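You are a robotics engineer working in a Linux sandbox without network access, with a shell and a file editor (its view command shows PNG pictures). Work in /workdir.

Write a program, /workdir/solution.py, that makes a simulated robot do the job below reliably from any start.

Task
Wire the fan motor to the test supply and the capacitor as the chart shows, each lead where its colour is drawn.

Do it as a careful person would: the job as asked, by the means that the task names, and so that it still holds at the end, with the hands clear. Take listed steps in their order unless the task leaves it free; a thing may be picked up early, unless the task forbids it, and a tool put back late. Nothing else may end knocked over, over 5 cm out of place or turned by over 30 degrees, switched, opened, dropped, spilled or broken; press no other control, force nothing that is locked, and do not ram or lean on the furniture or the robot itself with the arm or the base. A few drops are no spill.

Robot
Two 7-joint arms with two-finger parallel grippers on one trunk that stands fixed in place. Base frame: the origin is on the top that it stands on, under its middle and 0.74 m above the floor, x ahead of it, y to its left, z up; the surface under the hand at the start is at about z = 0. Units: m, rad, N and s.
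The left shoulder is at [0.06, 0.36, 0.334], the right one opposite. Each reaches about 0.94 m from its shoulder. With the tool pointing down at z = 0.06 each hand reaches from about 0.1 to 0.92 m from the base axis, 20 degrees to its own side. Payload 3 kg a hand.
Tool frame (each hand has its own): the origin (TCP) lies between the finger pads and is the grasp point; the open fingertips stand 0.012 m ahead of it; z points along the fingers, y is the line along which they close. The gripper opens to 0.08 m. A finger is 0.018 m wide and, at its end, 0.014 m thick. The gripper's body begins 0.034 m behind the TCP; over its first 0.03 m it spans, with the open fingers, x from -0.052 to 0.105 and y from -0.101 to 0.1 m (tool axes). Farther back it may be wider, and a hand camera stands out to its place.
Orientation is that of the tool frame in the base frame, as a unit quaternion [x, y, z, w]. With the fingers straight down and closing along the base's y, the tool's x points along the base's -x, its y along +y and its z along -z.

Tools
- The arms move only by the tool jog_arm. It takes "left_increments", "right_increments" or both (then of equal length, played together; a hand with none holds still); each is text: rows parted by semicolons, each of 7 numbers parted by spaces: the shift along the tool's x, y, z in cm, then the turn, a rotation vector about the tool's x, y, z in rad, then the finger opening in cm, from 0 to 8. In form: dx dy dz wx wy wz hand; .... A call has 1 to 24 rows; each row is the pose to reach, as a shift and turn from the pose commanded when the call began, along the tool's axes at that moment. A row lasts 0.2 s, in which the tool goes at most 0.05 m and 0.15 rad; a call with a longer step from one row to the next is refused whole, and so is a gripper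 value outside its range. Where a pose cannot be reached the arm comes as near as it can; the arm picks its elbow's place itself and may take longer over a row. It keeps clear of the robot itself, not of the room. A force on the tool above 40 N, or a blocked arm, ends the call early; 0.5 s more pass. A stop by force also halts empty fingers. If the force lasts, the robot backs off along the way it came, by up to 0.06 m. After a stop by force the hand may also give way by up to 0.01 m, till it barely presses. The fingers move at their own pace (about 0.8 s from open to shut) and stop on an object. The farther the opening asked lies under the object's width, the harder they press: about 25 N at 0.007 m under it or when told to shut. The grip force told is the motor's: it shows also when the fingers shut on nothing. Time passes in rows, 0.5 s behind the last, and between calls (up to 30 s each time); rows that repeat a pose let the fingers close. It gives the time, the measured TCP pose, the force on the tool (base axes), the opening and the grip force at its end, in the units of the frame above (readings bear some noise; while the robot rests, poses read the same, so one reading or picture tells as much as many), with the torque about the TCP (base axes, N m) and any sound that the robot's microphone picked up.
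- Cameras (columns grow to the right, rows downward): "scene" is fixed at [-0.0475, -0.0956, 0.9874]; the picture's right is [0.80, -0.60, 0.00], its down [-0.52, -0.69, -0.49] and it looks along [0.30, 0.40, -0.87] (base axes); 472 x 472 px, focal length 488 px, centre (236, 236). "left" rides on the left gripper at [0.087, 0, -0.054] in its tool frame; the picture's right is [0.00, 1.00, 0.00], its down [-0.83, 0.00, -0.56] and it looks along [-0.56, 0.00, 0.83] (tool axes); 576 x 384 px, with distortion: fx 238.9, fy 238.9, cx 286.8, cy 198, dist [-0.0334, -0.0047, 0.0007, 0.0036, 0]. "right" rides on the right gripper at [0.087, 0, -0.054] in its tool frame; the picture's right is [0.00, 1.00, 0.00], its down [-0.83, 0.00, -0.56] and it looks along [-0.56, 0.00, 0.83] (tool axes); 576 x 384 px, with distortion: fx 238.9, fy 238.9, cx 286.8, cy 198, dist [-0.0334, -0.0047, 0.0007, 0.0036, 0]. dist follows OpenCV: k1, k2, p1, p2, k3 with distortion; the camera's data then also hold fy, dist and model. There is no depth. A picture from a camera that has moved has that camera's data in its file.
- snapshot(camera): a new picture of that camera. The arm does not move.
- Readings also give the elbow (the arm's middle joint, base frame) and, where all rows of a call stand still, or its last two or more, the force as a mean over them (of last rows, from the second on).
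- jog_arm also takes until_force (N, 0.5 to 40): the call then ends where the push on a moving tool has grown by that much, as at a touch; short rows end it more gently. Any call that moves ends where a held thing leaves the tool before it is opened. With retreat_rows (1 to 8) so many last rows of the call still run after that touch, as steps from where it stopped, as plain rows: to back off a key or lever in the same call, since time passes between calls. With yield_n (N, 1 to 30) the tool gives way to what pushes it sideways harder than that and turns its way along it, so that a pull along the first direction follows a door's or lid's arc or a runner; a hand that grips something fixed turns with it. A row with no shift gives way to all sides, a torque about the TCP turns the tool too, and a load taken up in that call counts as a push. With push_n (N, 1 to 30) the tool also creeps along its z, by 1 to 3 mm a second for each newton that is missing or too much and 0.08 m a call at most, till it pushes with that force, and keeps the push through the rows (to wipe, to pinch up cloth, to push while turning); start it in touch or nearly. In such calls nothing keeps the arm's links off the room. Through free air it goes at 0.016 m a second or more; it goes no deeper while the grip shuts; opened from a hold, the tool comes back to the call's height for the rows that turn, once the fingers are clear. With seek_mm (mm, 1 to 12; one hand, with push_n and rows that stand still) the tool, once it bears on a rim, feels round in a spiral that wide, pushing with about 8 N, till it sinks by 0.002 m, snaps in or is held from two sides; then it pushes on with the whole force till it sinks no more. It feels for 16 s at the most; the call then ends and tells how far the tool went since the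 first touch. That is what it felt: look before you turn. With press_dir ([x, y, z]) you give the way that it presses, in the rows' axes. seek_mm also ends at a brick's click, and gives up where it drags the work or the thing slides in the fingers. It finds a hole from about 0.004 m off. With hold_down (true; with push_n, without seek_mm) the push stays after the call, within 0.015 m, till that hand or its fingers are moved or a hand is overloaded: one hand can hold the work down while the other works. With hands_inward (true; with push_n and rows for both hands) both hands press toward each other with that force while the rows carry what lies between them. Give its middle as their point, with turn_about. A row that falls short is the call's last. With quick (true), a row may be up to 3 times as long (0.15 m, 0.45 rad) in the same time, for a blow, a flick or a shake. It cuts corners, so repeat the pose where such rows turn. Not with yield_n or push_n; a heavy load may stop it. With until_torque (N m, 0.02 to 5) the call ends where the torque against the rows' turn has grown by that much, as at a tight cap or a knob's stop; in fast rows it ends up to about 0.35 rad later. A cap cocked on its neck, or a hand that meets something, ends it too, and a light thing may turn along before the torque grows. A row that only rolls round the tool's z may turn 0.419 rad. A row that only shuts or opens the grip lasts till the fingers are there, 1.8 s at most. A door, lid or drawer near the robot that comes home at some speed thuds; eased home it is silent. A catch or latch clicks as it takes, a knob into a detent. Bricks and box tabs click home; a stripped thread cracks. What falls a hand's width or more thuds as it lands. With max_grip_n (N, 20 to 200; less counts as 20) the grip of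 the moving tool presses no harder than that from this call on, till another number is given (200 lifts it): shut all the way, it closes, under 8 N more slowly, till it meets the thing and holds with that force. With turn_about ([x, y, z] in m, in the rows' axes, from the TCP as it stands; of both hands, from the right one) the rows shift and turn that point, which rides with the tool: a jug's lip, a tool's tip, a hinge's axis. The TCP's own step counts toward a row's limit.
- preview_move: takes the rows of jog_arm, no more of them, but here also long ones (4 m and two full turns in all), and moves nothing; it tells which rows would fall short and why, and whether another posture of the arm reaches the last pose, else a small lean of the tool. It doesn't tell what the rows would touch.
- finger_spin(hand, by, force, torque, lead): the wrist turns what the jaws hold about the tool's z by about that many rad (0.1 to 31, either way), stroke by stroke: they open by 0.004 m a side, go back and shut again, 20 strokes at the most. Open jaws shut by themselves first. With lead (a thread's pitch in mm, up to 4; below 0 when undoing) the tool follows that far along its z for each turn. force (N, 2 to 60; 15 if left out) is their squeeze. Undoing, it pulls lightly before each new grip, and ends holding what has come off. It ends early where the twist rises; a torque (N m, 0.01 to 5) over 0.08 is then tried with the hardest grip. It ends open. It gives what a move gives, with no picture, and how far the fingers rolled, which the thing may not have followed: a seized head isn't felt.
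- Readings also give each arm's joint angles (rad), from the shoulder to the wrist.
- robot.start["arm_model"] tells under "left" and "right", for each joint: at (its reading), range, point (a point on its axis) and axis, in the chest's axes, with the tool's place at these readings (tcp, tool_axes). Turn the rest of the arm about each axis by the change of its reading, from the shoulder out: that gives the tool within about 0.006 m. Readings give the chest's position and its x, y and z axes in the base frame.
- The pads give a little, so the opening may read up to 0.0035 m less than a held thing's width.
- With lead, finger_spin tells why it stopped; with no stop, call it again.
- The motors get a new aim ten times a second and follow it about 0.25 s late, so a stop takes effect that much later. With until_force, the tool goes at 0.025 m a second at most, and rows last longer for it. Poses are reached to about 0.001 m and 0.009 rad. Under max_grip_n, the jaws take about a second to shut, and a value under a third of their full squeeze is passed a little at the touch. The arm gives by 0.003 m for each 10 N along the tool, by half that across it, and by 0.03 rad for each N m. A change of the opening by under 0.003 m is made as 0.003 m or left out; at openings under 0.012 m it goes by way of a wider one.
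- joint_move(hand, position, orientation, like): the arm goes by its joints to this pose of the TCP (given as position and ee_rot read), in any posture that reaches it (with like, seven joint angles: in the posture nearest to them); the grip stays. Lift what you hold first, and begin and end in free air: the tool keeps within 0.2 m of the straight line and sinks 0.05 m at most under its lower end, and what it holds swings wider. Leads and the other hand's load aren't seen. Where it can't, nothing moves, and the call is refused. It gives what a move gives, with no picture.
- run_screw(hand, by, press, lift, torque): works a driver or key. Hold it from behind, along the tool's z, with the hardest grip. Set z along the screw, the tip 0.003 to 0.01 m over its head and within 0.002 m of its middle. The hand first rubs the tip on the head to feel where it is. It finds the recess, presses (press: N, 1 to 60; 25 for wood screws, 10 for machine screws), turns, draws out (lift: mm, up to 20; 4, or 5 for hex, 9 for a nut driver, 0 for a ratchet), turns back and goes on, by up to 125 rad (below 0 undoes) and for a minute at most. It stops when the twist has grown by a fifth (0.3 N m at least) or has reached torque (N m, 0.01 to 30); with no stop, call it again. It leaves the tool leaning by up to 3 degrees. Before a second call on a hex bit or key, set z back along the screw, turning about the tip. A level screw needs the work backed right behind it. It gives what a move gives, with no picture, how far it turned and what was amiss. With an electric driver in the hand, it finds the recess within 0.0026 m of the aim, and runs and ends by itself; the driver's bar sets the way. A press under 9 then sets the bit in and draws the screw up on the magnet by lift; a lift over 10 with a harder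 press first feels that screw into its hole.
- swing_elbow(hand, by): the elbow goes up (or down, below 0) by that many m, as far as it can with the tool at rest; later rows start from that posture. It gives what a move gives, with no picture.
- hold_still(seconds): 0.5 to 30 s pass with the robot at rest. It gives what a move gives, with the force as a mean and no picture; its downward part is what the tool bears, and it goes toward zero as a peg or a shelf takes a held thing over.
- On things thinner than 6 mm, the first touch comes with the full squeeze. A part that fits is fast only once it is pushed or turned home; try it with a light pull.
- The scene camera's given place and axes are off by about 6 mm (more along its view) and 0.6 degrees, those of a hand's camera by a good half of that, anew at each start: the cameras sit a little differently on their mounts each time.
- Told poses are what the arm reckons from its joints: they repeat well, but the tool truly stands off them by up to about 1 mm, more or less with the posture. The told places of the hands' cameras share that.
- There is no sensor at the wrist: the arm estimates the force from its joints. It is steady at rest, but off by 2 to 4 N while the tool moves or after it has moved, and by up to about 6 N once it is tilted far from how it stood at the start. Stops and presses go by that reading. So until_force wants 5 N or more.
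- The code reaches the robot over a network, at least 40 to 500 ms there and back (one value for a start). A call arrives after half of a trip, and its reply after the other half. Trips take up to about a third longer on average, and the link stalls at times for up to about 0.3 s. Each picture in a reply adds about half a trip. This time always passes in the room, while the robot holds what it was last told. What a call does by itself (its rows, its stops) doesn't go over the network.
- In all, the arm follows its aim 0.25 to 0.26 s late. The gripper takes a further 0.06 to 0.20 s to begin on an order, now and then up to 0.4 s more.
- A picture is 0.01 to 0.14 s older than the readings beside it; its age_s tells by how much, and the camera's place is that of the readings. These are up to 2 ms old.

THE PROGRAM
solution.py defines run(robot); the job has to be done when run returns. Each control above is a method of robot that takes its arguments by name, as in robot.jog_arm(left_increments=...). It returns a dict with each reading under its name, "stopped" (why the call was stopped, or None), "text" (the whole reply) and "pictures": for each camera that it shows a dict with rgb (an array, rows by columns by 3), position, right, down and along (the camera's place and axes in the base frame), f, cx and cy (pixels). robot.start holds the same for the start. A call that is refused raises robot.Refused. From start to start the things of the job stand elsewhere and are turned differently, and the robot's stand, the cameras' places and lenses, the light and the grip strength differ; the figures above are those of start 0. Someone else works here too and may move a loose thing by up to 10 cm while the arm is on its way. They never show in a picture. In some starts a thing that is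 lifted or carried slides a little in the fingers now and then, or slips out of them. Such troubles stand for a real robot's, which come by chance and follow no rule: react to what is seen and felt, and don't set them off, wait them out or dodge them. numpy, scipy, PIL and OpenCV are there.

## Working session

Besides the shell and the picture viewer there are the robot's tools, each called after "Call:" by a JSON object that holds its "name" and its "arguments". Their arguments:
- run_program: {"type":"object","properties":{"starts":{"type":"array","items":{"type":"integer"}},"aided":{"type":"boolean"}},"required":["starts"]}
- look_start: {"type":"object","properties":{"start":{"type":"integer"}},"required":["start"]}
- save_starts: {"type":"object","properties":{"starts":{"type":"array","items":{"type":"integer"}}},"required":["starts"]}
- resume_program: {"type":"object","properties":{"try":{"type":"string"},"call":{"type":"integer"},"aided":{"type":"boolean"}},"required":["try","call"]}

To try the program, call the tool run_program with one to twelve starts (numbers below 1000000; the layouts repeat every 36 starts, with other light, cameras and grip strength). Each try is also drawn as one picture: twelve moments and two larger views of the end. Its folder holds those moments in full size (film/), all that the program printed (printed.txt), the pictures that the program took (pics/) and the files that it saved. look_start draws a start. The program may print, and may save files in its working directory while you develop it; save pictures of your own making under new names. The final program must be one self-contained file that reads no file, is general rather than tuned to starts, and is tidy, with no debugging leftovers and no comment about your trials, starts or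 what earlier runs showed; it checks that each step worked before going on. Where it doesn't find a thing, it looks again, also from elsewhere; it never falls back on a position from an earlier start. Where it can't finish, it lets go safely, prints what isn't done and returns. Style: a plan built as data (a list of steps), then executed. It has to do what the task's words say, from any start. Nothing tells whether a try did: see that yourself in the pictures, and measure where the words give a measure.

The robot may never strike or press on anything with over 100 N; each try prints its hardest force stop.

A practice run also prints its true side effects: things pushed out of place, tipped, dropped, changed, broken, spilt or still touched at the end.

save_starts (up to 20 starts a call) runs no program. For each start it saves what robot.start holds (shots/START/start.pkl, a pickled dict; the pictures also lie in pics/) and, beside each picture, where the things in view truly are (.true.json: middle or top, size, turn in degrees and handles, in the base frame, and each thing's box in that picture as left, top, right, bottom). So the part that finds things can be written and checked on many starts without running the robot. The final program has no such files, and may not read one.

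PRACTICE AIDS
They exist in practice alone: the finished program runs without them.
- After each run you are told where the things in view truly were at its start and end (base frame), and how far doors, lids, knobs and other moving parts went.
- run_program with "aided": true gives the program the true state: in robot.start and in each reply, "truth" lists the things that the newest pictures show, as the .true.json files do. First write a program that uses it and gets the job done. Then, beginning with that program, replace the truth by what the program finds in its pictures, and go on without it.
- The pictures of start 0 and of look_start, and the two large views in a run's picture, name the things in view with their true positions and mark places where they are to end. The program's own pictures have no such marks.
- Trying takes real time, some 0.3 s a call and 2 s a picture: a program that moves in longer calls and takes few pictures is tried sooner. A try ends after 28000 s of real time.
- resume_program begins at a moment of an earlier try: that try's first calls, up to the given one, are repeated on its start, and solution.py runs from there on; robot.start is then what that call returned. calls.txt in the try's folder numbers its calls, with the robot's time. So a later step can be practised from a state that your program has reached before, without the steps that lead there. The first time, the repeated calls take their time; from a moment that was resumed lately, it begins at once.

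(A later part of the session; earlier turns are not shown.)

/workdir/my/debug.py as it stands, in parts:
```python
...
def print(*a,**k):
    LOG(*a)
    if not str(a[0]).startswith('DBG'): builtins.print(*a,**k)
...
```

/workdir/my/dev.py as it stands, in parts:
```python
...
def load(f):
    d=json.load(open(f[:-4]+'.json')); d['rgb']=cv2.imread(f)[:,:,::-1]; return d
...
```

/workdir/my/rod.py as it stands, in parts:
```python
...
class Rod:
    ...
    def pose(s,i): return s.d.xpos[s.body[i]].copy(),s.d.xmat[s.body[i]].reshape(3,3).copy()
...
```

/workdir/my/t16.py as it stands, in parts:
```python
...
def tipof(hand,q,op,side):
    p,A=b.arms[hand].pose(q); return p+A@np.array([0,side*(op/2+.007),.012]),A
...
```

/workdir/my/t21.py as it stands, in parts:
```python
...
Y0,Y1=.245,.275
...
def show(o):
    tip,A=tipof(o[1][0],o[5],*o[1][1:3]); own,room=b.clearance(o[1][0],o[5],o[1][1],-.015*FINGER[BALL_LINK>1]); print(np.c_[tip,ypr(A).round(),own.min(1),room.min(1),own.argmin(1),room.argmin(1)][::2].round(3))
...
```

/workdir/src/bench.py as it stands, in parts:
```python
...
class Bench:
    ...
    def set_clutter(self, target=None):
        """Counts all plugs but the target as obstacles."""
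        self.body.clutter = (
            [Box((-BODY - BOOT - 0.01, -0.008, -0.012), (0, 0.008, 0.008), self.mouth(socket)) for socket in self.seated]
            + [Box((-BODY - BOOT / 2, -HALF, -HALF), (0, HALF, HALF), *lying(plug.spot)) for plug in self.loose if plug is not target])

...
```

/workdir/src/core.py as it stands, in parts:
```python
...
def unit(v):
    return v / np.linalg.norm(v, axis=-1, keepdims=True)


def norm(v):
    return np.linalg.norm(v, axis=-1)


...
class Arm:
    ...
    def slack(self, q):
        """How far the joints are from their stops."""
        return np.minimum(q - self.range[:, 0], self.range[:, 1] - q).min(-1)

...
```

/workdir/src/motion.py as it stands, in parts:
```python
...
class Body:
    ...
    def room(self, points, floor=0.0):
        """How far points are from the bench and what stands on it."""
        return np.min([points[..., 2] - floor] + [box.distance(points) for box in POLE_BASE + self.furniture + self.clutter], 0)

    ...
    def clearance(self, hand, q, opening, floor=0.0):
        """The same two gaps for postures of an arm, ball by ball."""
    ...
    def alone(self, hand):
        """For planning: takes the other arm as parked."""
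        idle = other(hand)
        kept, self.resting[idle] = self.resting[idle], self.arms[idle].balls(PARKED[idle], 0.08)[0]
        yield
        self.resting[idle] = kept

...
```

```bash
cd /workdir; grep -h "^panels" runs/*/log.txt | cut -c1-75 | sort | uniq; ls runs | tr '\n' ' '; python3 - <<'E'
import json,glob,pickle,numpy as np
for n in range(0,36,3):
    s=pickle.load(open(f'/workdir/shots/{n}/start.pkl','rb')); print(n,np.round(s['chest position'],4),np.round(s['chest axes'][0],4),np.round(s['arm_model']['left']['point'][1],4))
E
```

```text
panels [[0.2592, 0.6445], [0.2596, 0.4897], [0.2592, 0.2248]] mounts {'left
panels [[0.2606, 0.645], [0.261, 0.49], [0.2604, 0.2259]] mounts {'left': [
panels [[0.2607, 0.6464], [0.2607, 0.4909], [0.2606, 0.225]] mounts {'left'
panels [[0.2608, 0.6451], [0.2604, 0.4899], [0.2601, 0.2248]] mounts {'left
panels [[0.2608, 0.6457], [0.2602, 0.4903], [0.2604, 0.2252]] mounts {'left
panels [[0.2608, 0.6458], [0.2613, 0.4908], [0.2592, 0.2258]] mounts {'left
panels [[0.2611, 0.6445], [0.2607, 0.4893], [0.261, 0.2251]] mounts {'left'
panels [[0.2611, 0.6461], [0.2609, 0.4906], [0.2602, 0.2258]] mounts {'left
002_start1 004_start0 005_start13 005_start29 006_start27 006_start29 007_start0 007_start1 007_start10 007_start11 007_start2 007_start3 007_start4 007_start5 007_start6 007_start7 007_start8 007_start9 008_start5 009_start5 010_start5 011_start5 012_start5 013_start5 014_start3 015_start16 015_start5 016_start16 017_start16 018_start16 019_start5 020_start0 020_start13 021_start0 022_start19 022_start5 022_start8 023_start5 024_start19 025_start19 026_start19 027_start5 028_start5 029_start5 030_start5 031_start5 032_start5 0 [ 0.00e+00 -1.00e-04  3.34e-01] [ 1.e+00 -4.e-04  0.e+00] [0.06 0.36 0.  ]
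3 [0.    0.    0.334] [ 1.e+00 -4.e-04  0.e+00] [0.06 0.36 0.  ]
6 [-1.000e-04 -0.000e+00  3.341e-01] [ 1.e+00 -4.e-04  0.e+00] [0.06 0.36 0.  ]
9 [ 0.000e+00 -1.000e-04  3.341e-01] [1. 0. 0.] [0.06 0.36 0.  ]
12 [ 0.00e+00 -2.00e-04  3.34e-01] [ 1.e+00 -4.e-04  0.e+00] [0.06 0.36 0.  ]
15 [-0.     0.     0.334] [1. 0. 0.] [0.06 0.36 0.  ]
18 [-1.000e-04 -1.000e-04  3.342e-01] [ 1.e+00 -4.e-04  0.e+00] [0.06 0.36 0.  ]
21 [ 2.000e-04 -1.000e-04  3.339e-01] [ 1.e+00 -4.e-04  0.e+00] [0.06 0.36 0.  ]
24 [0.     0.     0.3339] [1. 0. 0.] [0.06 0.36 0.  ]
27 [-1.00e-04  1.00e-04  3.34e-01] [ 1.e+00 -4.e-04  0.e+00] [0.06 0.36 0.  ]
30 [0.     0.     0.3338] [ 1.e+00 -4.e-04  0.e+00] [0.06 0.36 0.  ]
33 [-1.00e-04  1.00e-04  3.34e-01] [ 1.e+00 -4.e-04  0.e+00] [0.06 0.36 0.  ]
```

```bash
cd /workdir; cat > my/t23.py <<'E'
exec(open("/workdir/my/t21.py").read().split("\nif __name__")[0])
be.set_clutter()
K=np.array([(.185,.175),(.185,.245),(.2,.285),(.225,.315),(.31,.355)]); L=np.r_[0,np.cumsum(norm(np.diff(K,axis=0)))]; S=np.linspace(0,L[-1],N)
P=np.c_[np.interp(S,L,K[:,0]),np.interp(S,L,K[:,1]),np.full(N,.014)]; D=unit(np.gradient(P,axis=0)); Sd=np.cross(EZ,D)
old=pickle.load(open('/workdir/my/tuck4.pkl','rb'))
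def job4(a):
    global Y0,Y1
    o,Y1,op=a; Y0=Y1-.03; hand,_,side=o[1]
    with b.alone(hand):
        c,path=opt(hand,o[5],op,side); c,path=opt(hand,path,op,side); own,room=b.clearance(hand,path,op,-.015*FINGER[BALL_LINK>1])
    return (round(float(c),1),(hand,op,side),round(own.min()*1000),round(room.min()*1000),round(float(b.arms[hand].slack(path).min()),2),path)
if __name__=='__main__':
    from multiprocessing import Pool
    for y in (.265,.28,.295):
        with Pool(2) as p: out=sorted(p.map(job4,[(o,y,op) for o in old[:12] if o[1][2]==1 for op in(.08,.05)]),key=lambda o:o[0])
        for o in out[:4]:
            tip,A=tipof(o[1][0],o[5],*o[1][1:3]); print(o[:5],ypr(A)[[0,8,14,20,26]].round().astype(int).tolist())
        o=out[0]; show(o); pickle.dump(out,open(f'/workdir/my/tuck{int(y*1000)}.pkl','wb')); pickle.dump([b.arms[o[1][0]].pose(q) for q in o[5]],open(f'/workdir/my/p{int(y*1000)}.pkl','wb'))
E
export OMP_NUM_THREADS=1; time python3 my/t23.py
```

```text
(225.7, ('right', 0.08, 1), 1, -2, 0.31) [[145, -6, -44], [149, -8, -45], [152, -9, -40], [128, 10, -30], [117, 4, -26]]
(232.7, ('right', 0.08, 1), 1, 0, 0.34) [[175, -6, -30], [175, -4, -29], [144, 8, -20], [128, 6, -22], [116, 4, -31]]
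(256.2, ('left', 0.08, 1), 2, -3, 0.12) [[168, -7, -17], [145, -5, -27], [150, -5, -30], [134, 4, -33], [152, -10, -42]]
(260.7, ('right', 0.08, 1), -1, -2, 0.67) [[126, -3, -43], [125, 0, -44], [140, -9, -43], [134, 5, -40], [115, 7, -36]]
[[  0.185   0.175   0.024 145.     -6.    -44.      0.015   0.025  37.     58.   ]
 [  0.185   0.194   0.024 145.     -6.    -44.      0.026   0.02   37.     83.   ]
 [  0.185   0.213   0.024 146.     -6.    -45.      0.031   0.019  78.     83.   ]
 [  0.187   0.232   0.024 147.     -7.    -46.      0.018   0.018  78.     83.   ]
 [  0.193   0.245   0.019 149.     -8.    -45.      0.011   0.011  78.     83.   ]
 [  0.2     0.253   0.014 151.    -10.    -44.      0.009   0.007  80.     83.   ]
 [  0.206   0.26    0.01  153.    -11.    -42.      0.006   0.006  80.     83.   ]
 [  0.211   0.284   0.009 152.     -9.    -40.      0.001   0.001  80.     71.   ]
 [  0.228   0.323   0.01  145.     -1.    -38.      0.005   0.002  37.     71.   ]
 [  0.243   0.341   0.006 134.      8.    -34.      0.018   0.007  37.     71.   ]
 [  0.254   0.346   0.006 128.     10.    -30.      0.027   0.01   37.     71.   ]
 [  0.273   0.346   0.006 123.      9.    -28.      0.037   0.011  37.     78.   ]
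 [  0.293   0.346   0.005 119.      7.    -27.      0.048   0.01   37.     78.   ]
 [  0.307   0.348   0.004 117.      4.    -26.      0.054   0.009  37.     63.   ]]
(211.3, ('right', 0.08, 1), 1, 0, 0.35) [[178, -7, -30], [177, 0, -29], [148, 8, -19], [128, 6, -22], [115, 4, -31]]
(215.2, ('right', 0.08, 1), 2, -2, 0.31) [[138, 0, -44], [139, -1, -45], [150, -8, -39], [128, 10, -30], [117, 4, -28]]
(227.5, ('left', 0.08, 1), 3, 2, 0.19) [[171, -10, -17], [178, 1, -19], [147, 6, -21], [128, 8, -23], [114, 11, -32]]
(235.8, ('right', 0.08, 1), 1, 1, 0.25) [[-180, -5, -30], [178, 0, -33], [153, 5, -21], [125, 9, -20], [117, 6, -25]]
[[  0.188   0.175   0.023 178.     -7.    -30.      0.039   0.019  61.     73.   ]
 [  0.182   0.193   0.023 178.     -4.    -30.      0.027   0.014  61.     73.   ]
 [  0.174   0.211   0.024 177.     -1.    -30.      0.015   0.011  61.     73.   ]
 [  0.173   0.23    0.026 176.      1.    -30.      0.009   0.007  43.     71.   ]
 [  0.181   0.246   0.027 177.      0.    -29.      0.007   0.005  78.     71.   ]
 [  0.189   0.254   0.023 175.     -0.    -26.      0.002   0.004  78.     71.   ]
 [  0.2     0.273   0.017 163.      3.    -22.      0.006   0.001  78.     87.   ]
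 [  0.209   0.307   0.007 148.      8.    -19.      0.016   0.001  81.     46.   ]
 [  0.222   0.324   0.005 137.      9.    -18.      0.031   0.008  81.     43.   ]
 [  0.239   0.332   0.005 132.      8.    -20.      0.034   0.01   68.     71.   ]
 [  0.258   0.336   0.005 128.      6.    -22.      0.036   0.01   37.     71.   ]
 [  0.277   0.339   0.005 123.      5.    -25.      0.039   0.011  37.     78.   ]
 [  0.294   0.343   0.005 119.      5.    -28.      0.04    0.011  37.     78.   ]
 [  0.31    0.35    0.005 115.      4.    -31.      0.04    0.012  37.     63.   ]]
(163.2, ('right', 0.08, 1), 3, 1, 0.38) [[-176, -8, -31], [177, 3, -30], [148, 8, -18], [128, 7, -22], [116, 4, -31]]
(182.0, ('right', 0.08, 1), 3, 0, 0.22) [[-173, -5, -31], [178, 3, -32], [153, 6, -19], [125, 9, -20], [117, 5, -25]]
(187.0, ('left', 0.08, 1), 4, 3, 0.2) [[172, -10, -17], [176, 4, -19], [152, 5, -17], [128, 8, -23], [114, 11, -32]]
(198.1, ('right', 0.08, 1), 1, -3, 0.3) [[132, 1, -43], [132, 3, -43], [146, -6, -40], [128, 10, -31], [117, 4, -29]]
[[   0.186    0.175    0.023 -176.      -8.     -31.       0.034    0.018   57.      73.   ]
 [   0.18     0.193    0.023 -178.      -4.     -32.       0.023    0.014   57.      73.   ]
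 [   0.173    0.211    0.025 -180.      -1.     -32.       0.013    0.01    57.      71.   ]
 [   0.173    0.23     0.027  179.       2.     -31.       0.008    0.006   43.      71.   ]
 [   0.18     0.249    0.029  177.       3.     -30.       0.007    0.005   78.      71.   ]
 [   0.191    0.265    0.03   172.       4.     -26.       0.003    0.005   78.      71.   ]
 [   0.2      0.281    0.023  161.       6.     -21.       0.009    0.003   78.      87.   ]
 [   0.209    0.304    0.008  148.       8.     -18.       0.017    0.001   79.      46.   ]
 [   0.222    0.323    0.006  137.       9.     -17.       0.032    0.007   68.      43.   ]
 [   0.239    0.333    0.005  131.       8.     -19.       0.033    0.01    68.      71.   ]
 [   0.257    0.337    0.005  128.       7.     -22.       0.036    0.011   37.      71.   ]
 [   0.276    0.339    0.005  123.       6.     -25.       0.039    0.011   37.      78.   ]
 [   0.294    0.344    0.005  119.       5.     -27.       0.042    0.01    37.      78.   ]
 [   0.309    0.35     0.005  116.       4.     -31.       0.042    0.011   37.      63.   ]]
real	0m52.908s
user	1m33.001s
sys	0m4.751s
```

```bash
cd /workdir && ls && wc -l src/*.py && cat src/core.py src/motion.py
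```

```text
bak
my
pics
runs
shots
solution.py
src
start0
  219 src/bench.py
  234 src/core.py
  144 src/leads.py
  298 src/motion.py
  113 src/panels.py
  262 src/plan.py
  155 src/task.py
  106 src/vision.py
 1531 total
from collections import namedtuple
from contextlib import contextmanager

import cv2
import numpy as np
from scipy import ndimage
from scipy.linalg import block_diag
from scipy.optimize import least_squares
from scipy.sparse.csgraph import dijkstra
from scipy.spatial.transform import Rotation

PI = np.pi
EX, EY, EZ = np.eye(3)
DOWN = np.diag([-1.0, 1.0, -1.0])
HANDS = ("left", "right")


class Trouble(Exception):
    """A step did not work out."""


# ---------------------------------------------------------------- geometry

def turn(axis, angle):
    """Rotation matrices about base axis 0, 1 or 2."""
    angle = np.asarray(angle, float)
    i, j = (axis + 1) % 3, (axis + 2) % 3
    out = np.zeros(angle.shape + (3, 3))
    out[..., axis, axis] = 1
    out[..., i, i] = out[..., j, j] = np.cos(angle)
    out[..., j, i] = np.sin(angle)
    out[..., i, j] = -np.sin(angle)
    return out


def unit(v):
    return v / np.linalg.norm(v, axis=-1, keepdims=True)


def norm(v):
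    return np.linalg.norm(v, axis=-1)


def heading(angle):
    return np.array([np.cos(angle), np.sin(angle), 0.0])


def wrap(angle):
    return (angle + PI) % (2 * PI) - PI


def tool_axes(yaw, pitch=0.0, roll=0.0):
    """The tool's axes with the camera looking along yaw; pitch leans the fingers that way."""
    return turn(2, yaw) @ turn(0, roll) @ turn(1, -pitch) @ DOWN


def angle_between(a, b):
    return np.arccos(np.clip((np.einsum("...ij,...ij", a, b) - 1) / 2, -1, 1))


def grid(*spans):
    return np.stack(np.meshgrid(*spans, indexing="ij"), -1).reshape(-1, len(spans))


def between(first, second, share):
    """The pose that lies a share of the way from one (position, axes) to another."""
    spin = Rotation.from_matrix(first[1].T @ second[1]).as_rotvec()
    return first[0] + (second[0] - first[0]) * share, first[1] @ Rotation.from_rotvec(spin * share).as_matrix()


def shifted(pose, shift):
    return pose[0] + shift, pose[1]


def withdrawn(pose, distance):
    return shifted(pose, -distance * pose[1][:, 2])


class Box:
    """An obstacle given by two corners in its own frame; with round_about, the cylinder about that axis within them."""

    def __init__(self, low, high, origin=(0, 0, 0), axes=np.eye(3), round_about=None):
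        low, high = np.array(low, float), np.array(high, float)
        self.axes, self.round_about = axes, round_about
        self.middle = np.asarray(origin) + axes @ (low + high) / 2
        self.half = (high - low) / 2

    def distance(self, points):
        local = np.abs((points - self.middle) @ self.axes)
        d = local - self.half
        if self.round_about is not None:
            k = self.round_about
            d = np.stack([d[..., k], np.hypot(local[..., k - 1], local[..., k - 2]) - self.half[k - 1]], -1)
        out = np.maximum(d, 0)
        return np.sqrt(np.einsum("...i,...i", out, out)) + np.minimum(d.max(-1), 0)

    def hides(self, eye, points):
        rays = (points - eye) @ self.axes + 1e-9
        hits = (np.array([-self.half, self.half])[:, None] - (eye - self.middle) @ self.axes) / rays
        return np.maximum(hits.min(0).max(1), 0) < np.minimum(hits.max(0).min(1), 1)


# ---------------------------------------------------------------- the arms

# Link lengths (a, d, alpha) of the right arm; the left one is its mirror image.
LINKS = [(0, 0, 0), (0, 0, -PI / 2), (0, 0.316, PI / 2), (0.0825, 0, PI / 2),
         (-0.0825, 0.384, -PI / 2), (0, 0, PI / 2), (0.088, 0, PI / 2)]
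SIGNS = np.array([1, 1, 1, -1, 1, -1, 1.0])
OFFSETS = np.array([0, 0, 0, 0, 0, PI, PI / 4])
WRIST_TO_TCP = 0.207
FLANGE = turn(2, 3 * PI / 4)

# Balls (link, x, y, z, radius) that fill the arm; link 0 is the foot, link 8 the tool, its fingers last.
BALLS = np.array(
    [(0, 0, 0, z, 0.083) for z in (-0.304, -0.269, -0.234, -0.209)]
    + [(0, -0.09, 0.035, -0.3, 0.065), (0, -0.09, -0.035, -0.3, 0.065), (0, -0.06, 0, -0.264, 0.065),
       (1, 0, 0, -0.17, 0.06), (1, 0, 0, -0.12, 0.06), (1, 0, -0.04, -0.06, 0.055),
       (1, 0, -0.03, 0, 0.06), (1, 0, -0.075, 0, 0.056),
       (2, 0, 0, 0.03, 0.06), (2, 0, 0, 0.075, 0.056), (2, 0, -0.06, 0.04, 0.055),
       (2, 0, -0.12, 0, 0.06), (2, 0, -0.17, 0, 0.06),
       (3, 0, 0, -0.1, 0.06), (3, 0, 0, -0.06, 0.055), (3, 0.04, 0.03, -0.03, 0.05),
       (3, 0.08, 0.06, 0, 0.055), (3, 0.08, 0.02, 0, 0.055),
       (4, 0, 0, 0.02, 0.055), (4, 0, 0, 0.06, 0.055), (4, -0.04, 0.04, 0.03, 0.05),
       (4, -0.08, 0.06, 0, 0.055), (4, -0.08, 0.095, 0, 0.06),
       (5, 0, 0, -0.22, 0.06), (5, 0, 0.05, -0.18, 0.045), (5, 0, 0.08, -0.14, 0.033),
       (5, 0, 0.085, -0.11, 0.033), (5, 0, 0.09, -0.08, 0.033), (5, 0, 0.095, -0.05, 0.033),
       (5, 0, 0.03, 0, 0.05), (5, 0, 0.082, 0, 0.05),
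       (6, 0, 0, 0, 0.048), (6, 0.04, 0, 0, 0.045), (6, 0.088, 0.048, 0, 0.045),
       (6, 0.088, 0.02, 0, 0.047), (6, 0.088, -0.015, 0, 0.047),
       (7, 0, 0, 0.07, 0.047), (7, 0.035, 0.035, 0.08, 0.028), (7, 0.05, 0.05, 0.083, 0.022)]
    + [(8, 0, y, -0.056, 0.021) for y in (-0.078, -0.05, 0.05, 0.078)]
    + [(8, x, y, -0.04, 0.005) for x in (-0.014, 0.014) for y in (-0.05, -0.025, 0, 0.025, 0.05)]
    + [(8, x, y, -0.04, 0.005) for x in (-0.006, 0.006) for y in (-0.092, 0.092)]
    + [(8, x, y, -0.06, 0.009) for x in (-0.011, 0.011) for y in (-0.091, 0.091)]
    + [(8, 0, y, -0.082, 0.026) for y in (-0.075, -0.04, 0.04, 0.075)]
    + [(8, 0, 0, -0.078, 0.031), (8, 0.055, 0, -0.076, 0.01), (8, 0.092, 0, -0.062, 0.013)]
    + [(8, x, y, z, 0.004) for x, z in ((0.095, -0.053), (0.083, -0.061)) for y in (-0.009, 0.009)]
    + [(8, x, y, z, 0.003) for x, z in ((-0.033, -0.047), (-0.049, -0.047), (-0.049, -0.072)) for y in (-0.015, 0.015)]
    + [(8, 0, s * y, z, r) for y, z, r in ((0.007, 0.003, 0.009), (0.012, -0.012, 0.01), (0.014, -0.026, 0.011))
       for s in (-1, 1)])
BALL_LINK = BALLS[:, 0].astype(int)
RADII = BALLS[:, 4]
FINGER = np.arange(len(BALLS)) >= len(BALLS) - 6
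TOOL = BALL_LINK == 8
INNER, OUTER = (BALL_LINK > 0) & (BALL_LINK < 5 + (BALLS[:, 3] < -0.06)), BALL_LINK >= 5
# For the balls of one arm that can meet, the distance at which they touch.
TOUCH = np.array([[ra + rb if a <= 2 or b - a >= 3 else -1 for b, rb in zip(BALL_LINK[OUTER], RADII[OUTER])]
                  for a, ra in zip(BALL_LINK[INNER], RADII[INNER])])


def ball_places(opening):
    local = BALLS[:, 1:4].copy()
    local[FINGER, 1] += np.sign(local[FINGER, 1]) * opening / 2
    return local


def gaps(a, b):
    """Distances between two sets of points, for many postures at once."""
    square = (a * a).sum(-1)[..., None] + (b * b).sum(-1)[..., None, :] - 2 * a @ np.swapaxes(b, -1, -2)
    return np.sqrt(np.maximum(square, 0))


class Arm:
    """Kinematics of one arm."""

    def __init__(self, hand, start):
        model = start["arm_model"][hand]
        self.mirror = np.array([1, -1 if hand == "left" else 1, 1.0])
        self.shoulder = np.array(start["chest position"]) + model["point"][1]
        self.range = np.array(model["range"])

    def frames(self, q):
        q = np.atleast_2d(q) * SIGNS + OFFSETS
        axes, points = [np.broadcast_to(np.eye(3), (len(q), 3, 3))], [np.zeros((len(q), 3))]
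        for i, (a, d, alpha) in enumerate(LINKS):
            r = axes[-1] @ turn(0, alpha)
            points.append(points[-1] + r[:, :, 0] * a + r[:, :, 2] * d)
            axes.append(r @ turn(2, q[:, i]))
        points.append(points[-1] + axes[-1][:, :, 2] * WRIST_TO_TCP)
        axes.append(axes[-1] @ FLANGE * self.mirror)
        return self.shoulder + np.stack(points, 1) * self.mirror, np.stack(axes, 1) * self.mirror[:, None]

    def pose(self, q):
        points, axes = self.frames(q)
        return (points[0, -1], axes[0, -1]) if np.ndim(q) == 1 else (points[:, -1], axes[:, -1])

    def balls(self, q, opening):
        points, axes = self.frames(q)
        return points[:, BALL_LINK] + (axes[:, BALL_LINK] @ ball_places(opening)[:, :, None])[..., 0]

    def slack(self, q):
        """How far the joints are from their stops."""
        return np.minimum(q - self.range[:, 0], self.range[:, 1] - q).min(-1)

    def postures(self, position, axes, count=90):
        """The joint angles that reach a pose, sampled along the last joint."""
        axes = self.mirror[:, None] * axes * self.mirror
        t7 = np.linspace(self.range[6, 0] + 0.05, self.range[6, 1] - 0.05, count) + OFFSETS[6]
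        r6 = axes @ FLANGE.T @ turn(2, -t7) @ turn(0, -PI / 2)
        home = axes[:, 2] * WRIST_TO_TCP + LINKS[6][0] * r6[:, :, 0] - (position - self.shoulder) * self.mirror
        upper, lower, crank = LINKS[2][1], LINKS[4][1], LINKS[3][0]
        l1, l2 = np.hypot(upper, crank), np.hypot(lower, crank)
        u = np.einsum("nji,nj->ni", r6, home)
        with np.errstate(invalid="ignore"):
            t4 = (np.arccos((l1 ** 2 + l2 ** 2 - norm(home) ** 2) / (2 * l1 * l2))
                  + np.arctan2(upper, crank) + np.arctan2(lower, crank) - 2 * PI)
            side = np.sign(crank - crank * np.cos(t4) - upper * np.sin(t4))
            rise = np.arcsin((crank * np.sin(t4) - upper * np.cos(t4) - lower) / np.hypot(u[:, 0], u[:, 1]))
        found = []
        for t6 in (rise, PI - rise):
            t6 = (t6 - np.arctan2(u[:, 1], u[:, 0]) + 1.2) % (2 * PI) - 1.2
            r56 = turn(0, PI / 2) @ turn(2, t6)
            v = np.einsum("nij,nj->ni", r56, u)
            t5 = np.arctan2(-v[:, 1] * side, v[:, 0] * side)
            r3 = r6 @ np.swapaxes(turn(0, PI / 2) @ turn(2, t4) @ turn(0, -PI / 2) @ turn(2, t5) @ r56, 1, 2)
            for s in (1, -1):
                found.append(np.stack([np.arctan2(s * r3[:, 1, 2], s * r3[:, 0, 2]),
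                                       s * np.arccos(np.clip(r3[:, 2, 2], -1, 1)),
                                       np.arctan2(s * r3[:, 2, 1], -s * r3[:, 2, 0]), t4, t5, t6, t7], 1))
        q = (np.vstack(found) - OFFSETS) * SIGNS
        return q[self.slack(q) > 0]

    def follow(self, q, position, axes):
        """Moves postures by the shortest way to a pose near by; tells which of them get there."""
        for step in range(5):
            points, frames = self.frames(q)
            miss = np.c_[position - points[:, -1],
                         0.2 * Rotation.from_matrix(axes @ np.swapaxes(frames[:, -1], 1, 2)).as_rotvec()]
            hinges = frames[:, 1:8, :, 2] * SIGNS[:, None] * self.mirror[1]
            jacobian = np.concatenate([np.cross(hinges, points[:, -1:] - points[:, 1:8]), 0.2 * hinges], -1)
            if step < 4:
                square = np.swapaxes(jacobian, 1, 2) @ jacobian + 1e-5 * np.eye(6)
                q = q + np.clip((jacobian @ np.linalg.solve(square, miss[..., None]))[..., 0], -0.2, 0.2)
        return q, norm(miss) < 0.001


# ---------------------------------------------------------------- moving

POLE = Box((-0.022, -0.022, 0), (0.022, 0.022, 1.0), round_about=2)
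POLE_BASE = [Box((-0.057, -0.057, 0), (0.057, 0.057, 0.085), round_about=2), Box((-0.13, -0.034, 0.075), (0.086, 0.034, 0.115))]
KEEP_OFF = 0.021  # the gap that the controller keeps between parts of the robot
PARKED = {"left": np.array([-0.8, -0.45, 0, 1.9, 0, 1.5, 0]), "right": np.array([0.0, -0.45, 0, 1.9, 0, 1.5, 0])}
CABLE_LAYER = 0.04  # empty hands travel above the cables
BARRED, TOUCHING = 100.0, 3.5


def other(hand):
    return HANDS[hand == "left"]


class Body:
    """The robot: its readings, its room to move, and its motions. One arm works while the other is parked."""

    def __init__(self, robot):
        self.robot = robot
        self.state = robot.start
        self.arms = {hand: Arm(hand, robot.start) for hand in HANDS}
        self.opening = {hand: self.width(hand) for hand in HANDS}
        self.resting = {hand: self.arms[hand].balls(self.joints(hand), 0.08)[0] for hand in HANDS}
        self.furniture, self.clutter = [], []
        self.random = np.random.default_rng(1)

    def joints(self, hand):
        return np.array(self.state[hand + "_joint angles"])

    def pose(self, hand):
        return np.array(self.state[hand + "_position"]), Rotation.from_quat(self.state[hand + "_ee_rot"]).as_matrix()

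    def width(self, hand):
        return self.state[hand + "_gripper_width"]

    def room(self, points, floor=0.0):
        """How far points are from the bench and what stands on it."""
        return np.min([points[..., 2] - floor] + [box.distance(points) for box in POLE_BASE + self.furniture + self.clutter], 0)

    def tool_clearance(self, poses, opening):
        """For each pose of a hand: the gap to the robot's feet and pole beyond what must be kept, and to the room."""
        points = np.array([position + ball_places(opening)[TOOL] @ axes.T for position, axes in poses])
        feet = np.vstack([balls[BALL_LINK == 0] for balls in self.resting.values()])
        own = np.minimum((gaps(points, feet) - np.tile(RADII[BALL_LINK == 0], 2)).min(2), POLE.distance(points))
        return (own - RADII[TOOL]).min(1) - KEEP_OFF, (self.room(points, -0.02 * FINGER[TOOL]) - RADII[TOOL]).min(1)

    def clearance(self, hand, q, opening, floor=0.0):
        """The same two gaps for postures of an arm, ball by ball."""
        balls = self.arms[hand].balls(q, opening)
        bulky, foot, moving, far = RADII > 0.011, BALL_LINK == 0, BALL_LINK > 1, BALL_LINK > 3
        still, sizes = np.vstack([self.resting[other(hand)][bulky], balls[0, foot]]), np.r_[RADII[bulky], RADII[foot]]
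        own, room = np.ones((2,) + balls.shape[:2])
        own[:, moving] = POLE.distance(balls[:, moving]) - RADII[moving]
        own[:, far] = np.minimum(own[:, far], (gaps(balls[:, far], still) - sizes).min(2) - RADII[far])
        own[:, OUTER] = np.minimum(own[:, OUTER], (gaps(balls[:, INNER], balls[:, OUTER]) - TOUCH).min(1))
        room[:, moving] = self.room(balls[:, moving], floor) - RADII[moving]
        return own - KEEP_OFF, room

    def strain(self, hand, q):
        """A cost for how near the arm's links come to stops and obstacles."""
        own, room = (gap[:, ~TOOL].min(1) for gap in self.clearance(hand, q, 0.02))
        slack = self.arms[hand].slack(q)
        cost = 2 * np.exp(-own.clip(0) / 0.012) + 2 * np.exp(-room.clip(0) / 0.015) + 3 * np.exp(-slack.clip(0) / 0.1)
        return cost + BARRED * ((own < 0) | (room < 0.005) | (slack < 0.04))

    def postures(self, hand, pose, count=14):
        """Some easy and unlike postures for a pose."""
        q = self.arms[hand].postures(*pose, 64)
        if not len(q):
            return q
        cost, chosen = self.strain(hand, q), []
        for i in np.argsort(cost):
            if cost[i] < BARRED and len(chosen) < count and all(norm(q[i] - q[j]) > 0.45 for j in chosen):
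                chosen.append(i)
        return q[chosen]

    def track(self, hand, q, poses):
        """The paths of postures as the tool passes through the poses, and which of them are lost on the way."""
        paths, lost = [], np.zeros(len(q), bool)
        for pose in poses:
            last = q
            q, there = self.arms[hand].follow(q, *pose)
            lost |= ~there | (np.abs(q - last).max(1) > 0.6)
            paths.append(q)
        return np.stack(paths, 1), lost

    def crowding(self, hand, paths, free, leeway):
        """How hard paths press on their bounds, from 0 to TOUCHING and beyond; the tool counts at its free poses only."""
        arm, q = self.arms[hand], paths.reshape(-1, 7)
        counted = np.resize(free, len(q))[:, None]
        spaces = [np.where(counted | ~TOOL, gap, 1) for gap in self.clearance(hand, q, 0.013)]
        spaces += [np.where(counted, leeway(*arm.pose(q)), 1), 0.1 * (q - arm.range[:, 0]), 0.1 * (arm.range[:, 1] - q)]
        return np.logaddexp(0, TOUCHING - np.hstack(spaces) / 0.004).reshape(paths.shape[:-1] + (-1,))

    def thread(self, hand, poses):
        """A rough path of postures through poses; it passes over those that are out of reach."""
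        layers = {i: self.arms[hand].postures(*pose, 72) for i, pose in enumerate(poses) if i % 2 or i in (0, len(poses) - 1)}
        paths, totals, passed = None, None, []
        for i, q in layers.items():
            if not len(q):
                continue
            costs = 2 * np.minimum(self.strain(hand, q), 15)
            if passed:
                sums = totals + 40 * gaps(q, paths[:, -1]) ** 2 / (i - passed[-1])
                paths, totals = np.concatenate([paths[sums.argmin(1)], q[:, None]], 1), sums.min(1) + costs
            else:
                paths, totals = q[:, None], costs
            passed.append(i)
        return np.array([np.interp(np.arange(len(poses)), passed, joint) for joint in paths[totals.argmin()].T]).T

    def ease(self, hand, poses, free, leeway):
        """A path of postures that keeps off its bounds, and strictly to the poses that are not free; and its cost."""
        path = self.thread(hand, poses)
        places, frames = (np.array(part) for part in zip(*poses))
        weights = np.repeat(np.where(free[:, None], [30, 3], [1500, 300]), 3, 1)
        steps = np.diff(np.eye(len(path)), axis=0)
        smooth = np.kron(40 * steps.T @ steps, np.eye(7))
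        best = (np.inf, path, BARRED)
        for count in range(24):
            path[~free] = self.arms[hand].follow(path[~free], places[~free], frames[~free])[0]
            paths = path + 1e-5 * np.eye(8, 7, -1)[:, None]
            position, axes = self.arms[hand].pose(paths.reshape(-1, 7))
            spin = Rotation.from_matrix(axes @ np.tile(frames, (8, 1, 1)).swapaxes(1, 2)).as_rotvec()
            astray = np.c_[position - np.tile(places, (8, 1)), spin].reshape(8, -1, 6) * weights
            misses = np.concatenate([astray, self.crowding(hand, paths, free, leeway)], -1)
            total = (misses[0] ** 2).sum() + path.ravel() @ smooth @ path.ravel()
            if total < best[0]:
                gain, worst = best[0] - total, np.abs(misses[0]).max()
                best = (total, path, worst + total / 50 + BARRED * (worst > TOUCHING - 0.5 or np.abs(steps @ path).max() > 0.5))
                if gain < 0.01 * total:
                    break
            slopes = np.moveaxis(misses[1:] - misses[0], 0, 1) / 1e-5
            curve = block_diag(*slopes @ slopes.swapaxes(1, 2)) + smooth + (1 + count) * np.eye(path.size)
            step = np.linalg.solve(curve, (slopes @ misses[0, ..., None]).ravel() + smooth @ path.ravel())
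            path = path - step.reshape(-1, 7) * min(1, 0.3 / np.abs(step).max())
        return best[1:]

    def find_path(self, hand, begin, goal, tries):
        """Joint-space waypoints for an empty hand between two postures, or None."""
        arm, ends = self.arms[hand], np.array([begin, goal])
        wanted = np.array([[0.016], [0.02], [0.012]])

        def margins(q):
            return np.array([gap.min(1) for gap in self.clearance(hand, q, self.width(hand), CABLE_LAYER)] + [0.1 * arm.slack(q)])

        def free(q):
            away = np.abs(q[:, None] - ends).max(2) * 0.04 - 0.003
            return (margins(q) > np.minimum((at_ends[:, None] + away).min(2), wanted)).all(0)

        def passable(a, b):
            q = np.linspace(a, b, int(np.abs(b - a).max() / 0.04) + 2)
            points = arm.pose(q)[0]
            line = np.linspace(points[0], points[-1], len(q))
            return norm(points - line).max() < 0.12 and points[:, 2].min() > line[:, 2].min() - 0.04 and free(q).all()

        def grow(tree, target):
            """Extends a tree toward a posture, as far as the way is free."""
            nodes, parents = tree
            i = int(np.argmin(norm(np.array(nodes) - target)))
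            step = (target - nodes[i]) * min(1, 0.4 / (norm(target - nodes[i]) + 1e-9))
            q = nodes[i] + np.linspace(0, 1, 8)[1:, None] * step
            count = np.cumprod(free(q)).sum()
            if count > 1:
                nodes.append(q[count - 1])
                parents.append(i)
            return count

        def branch(nodes, parents):
            chain = [len(nodes) - 1]
            while chain[-1]:
                chain.append(parents[chain[-1]])
            return [nodes[i] for i in chain]

        at_ends = margins(ends)
        if passable(begin, goal):
            return [goal]
        trees = [([begin], [0]), ([goal], [0])]
        for tree, end in zip(trees, ends):
            for q in self.track(hand, end[None], [shifted(arm.pose(end), 0.03 * i * EZ) for i in (1, 2, 3)])[0][0]:
                grow(tree, q)
        for n in range(tries):
            first, second = trees[::1 if n % 2 else -1]
            if n % 4 < 2:
                target = begin + (goal - begin) * self.random.random() + self.random.normal(size=7) * (0.25 + n / tries)
            else:
                target = first[0][int(len(first[0]) * self.random.random() ** 0.5)] + self.random.normal(size=7) * 0.25
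            if grow(first, np.clip(target, arm.range[:, 0] + 0.06, arm.range[:, 1] - 0.06)) > 1:
                while grow(second, first[0][-1]) == 7:
                    if norm(second[0][-1] - first[0][-1]) < 1e-6:
                        return self.shorten(branch(*trees[0])[::-1] + branch(*trees[1])[1:], passable)[1:]
        return None

    def shorten(self, path, passable):
        for _ in range(100):
            if len(path) < 3:
                break
            i = self.random.integers(1, len(path) - 1)
            if passable(path[i - 1], path[i + 1]):
                del path[i]
                continue
            moved = path[i] + ((path[i - 1] + path[i + 1]) / 2 - path[i]) * self.random.random(7)
            if passable(path[i - 1], moved) and passable(moved, path[i + 1]):
                path[i] = moved
        return path

    def swing(self, hand, q):
        """Goes by the joints to a posture; tells whether the robot took the order."""
        position, axes = self.arms[hand].pose(q)
        try:
            self.state = self.robot.joint_move(hand=hand, position=position.tolist(), like=q.tolist(),
                                               orientation=Rotation.from_matrix(axes).as_quat().tolist())
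        except self.robot.Refused as why:
            print("DBG refused", hand, q.round(2).tolist(), self.joints(hand).round(2).tolist(), np.min(self.clearance(hand, q, 0.013), 2).round(3).ravel().tolist(), why)
            return False
        if np.abs(self.joints(hand) - q).max() > 0.35: print("DBG swing off", hand, (self.joints(hand) - q).round(2))
        if self.state["stopped"]:
            raise Trouble(f"the {hand} arm was stopped: {self.state['stopped']}")
        return True

    def travel(self, hand, goal):
        """Goes round the obstacles to a posture. A leg that the robot refuses is gone in short steps."""
        for _ in range(3):
            begin = self.joints(hand)
            path = self.find_path(hand, begin, goal, 200)
            if path is None:
                legs = [self.find_path(hand, *ends, 700) for ends in ((begin, PARKED[hand]), (PARKED[hand], goal))]
                if None in legs:
                    break
                path = legs[0] + legs[1]
            for q in path:
                begin = self.joints(hand)
                if not self.swing(hand, q):
                    self.sweep(hand, np.linspace(begin, q, int(norm(q - begin) / 0.15) + 2)[1:], 25)
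                if np.abs(self.joints(hand) - q).max() > 0.4:
                    break
            else:
                return
        print("DBG noway", hand, self.joints(hand).round(3).tolist(), goal.round(3).tolist(), self.width(hand))
        raise Trouble(f"the {hand} arm found no way")

    def sweep(self, hand, path, force):
        """Takes the tool gently along a path of postures; the arm is set right where it drifts from them."""
        for part in np.array_split(path, -(-len(path) // 5)):
            there = self.glide(hand, *map(self.arms[hand].pose, part), until_force=force)
            print("DBG sweep", there, (self.joints(hand) - part[-1]).round(2), self.pose(hand)[0].round(3), self.state["stopped"])
            if self.state["stopped"]:
                raise Trouble(f"the {hand} hand was held up on its way")
            if not there or np.abs(self.joints(hand) - part[-1]).max() > 0.25:
                self.swing(hand, part[-1])

    def park(self, hand):
        if norm(self.pose(hand)[0] - self.arms[hand].pose(PARKED[hand])[0]) > 0.02:
            self.travel(hand, PARKED[hand])
        self.resting[hand] = self.arms[hand].balls(self.joints(hand), 0.08)[0]

    @contextmanager
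    def alone(self, hand):
        """For planning: takes the other arm as parked."""
        idle = other(hand)
        kept, self.resting[idle] = self.resting[idle], self.arms[idle].balls(PARKED[idle], 0.08)[0]
        yield
        self.resting[idle] = kept

    def go(self, hand, goal):
        """Takes an empty hand to a posture, with the other one out of the way."""
        self.park(other(hand))
        self.travel(hand, goal)

    def effort(self, hand, q):
        return norm((q - self.joints(hand)) * [1, 1, 1, 1, 0.7, 0.7, 0.5])

    def rows(self, hand, poses):
        here, axes = self.pose(hand)
        rows = [np.r_[(p - here) @ axes * 100, Rotation.from_matrix(axes.T @ r).as_rotvec(), self.opening[hand] * 100]
                for p, r in poses]
        return {hand + "_increments": "; ".join(" ".join(f"{value:.4f}" for value in row) for row in rows)}

    def jog(self, hand, poses, **options):
        """Plays poses, given in the base frame, as the rows of one call."""
        self.state = self.robot.jog_arm(**self.rows(hand, poses), **options)
        return self.state

    def glide(self, hand, *poses, step=0.02, until_force=15):
        """Moves the tool in straight lines through poses, until it is held up; tells whether it got there."""
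        rows = []
        for first, second in zip((self.pose(hand),) + poses, poses):
            count = int(max(norm(second[0] - first[0]), angle_between(second[1], first[1]) / 6) / step) + 1
            rows += [between(first, second, (i + 1) / count) for i in range(count)]
        for i in range(0, len(rows), 24):
            if self.jog(hand, rows[i:i + 24], until_force=until_force)["stopped"]:
                break
        return norm(self.pose(hand)[0] - poses[-1][0]) < 0.0025 and angle_between(self.pose(hand)[1], poses[-1][1]) < 0.04

    def grip(self, hand, opening):
        self.opening[hand] = opening
        self.jog(hand, [self.pose(hand)])
```

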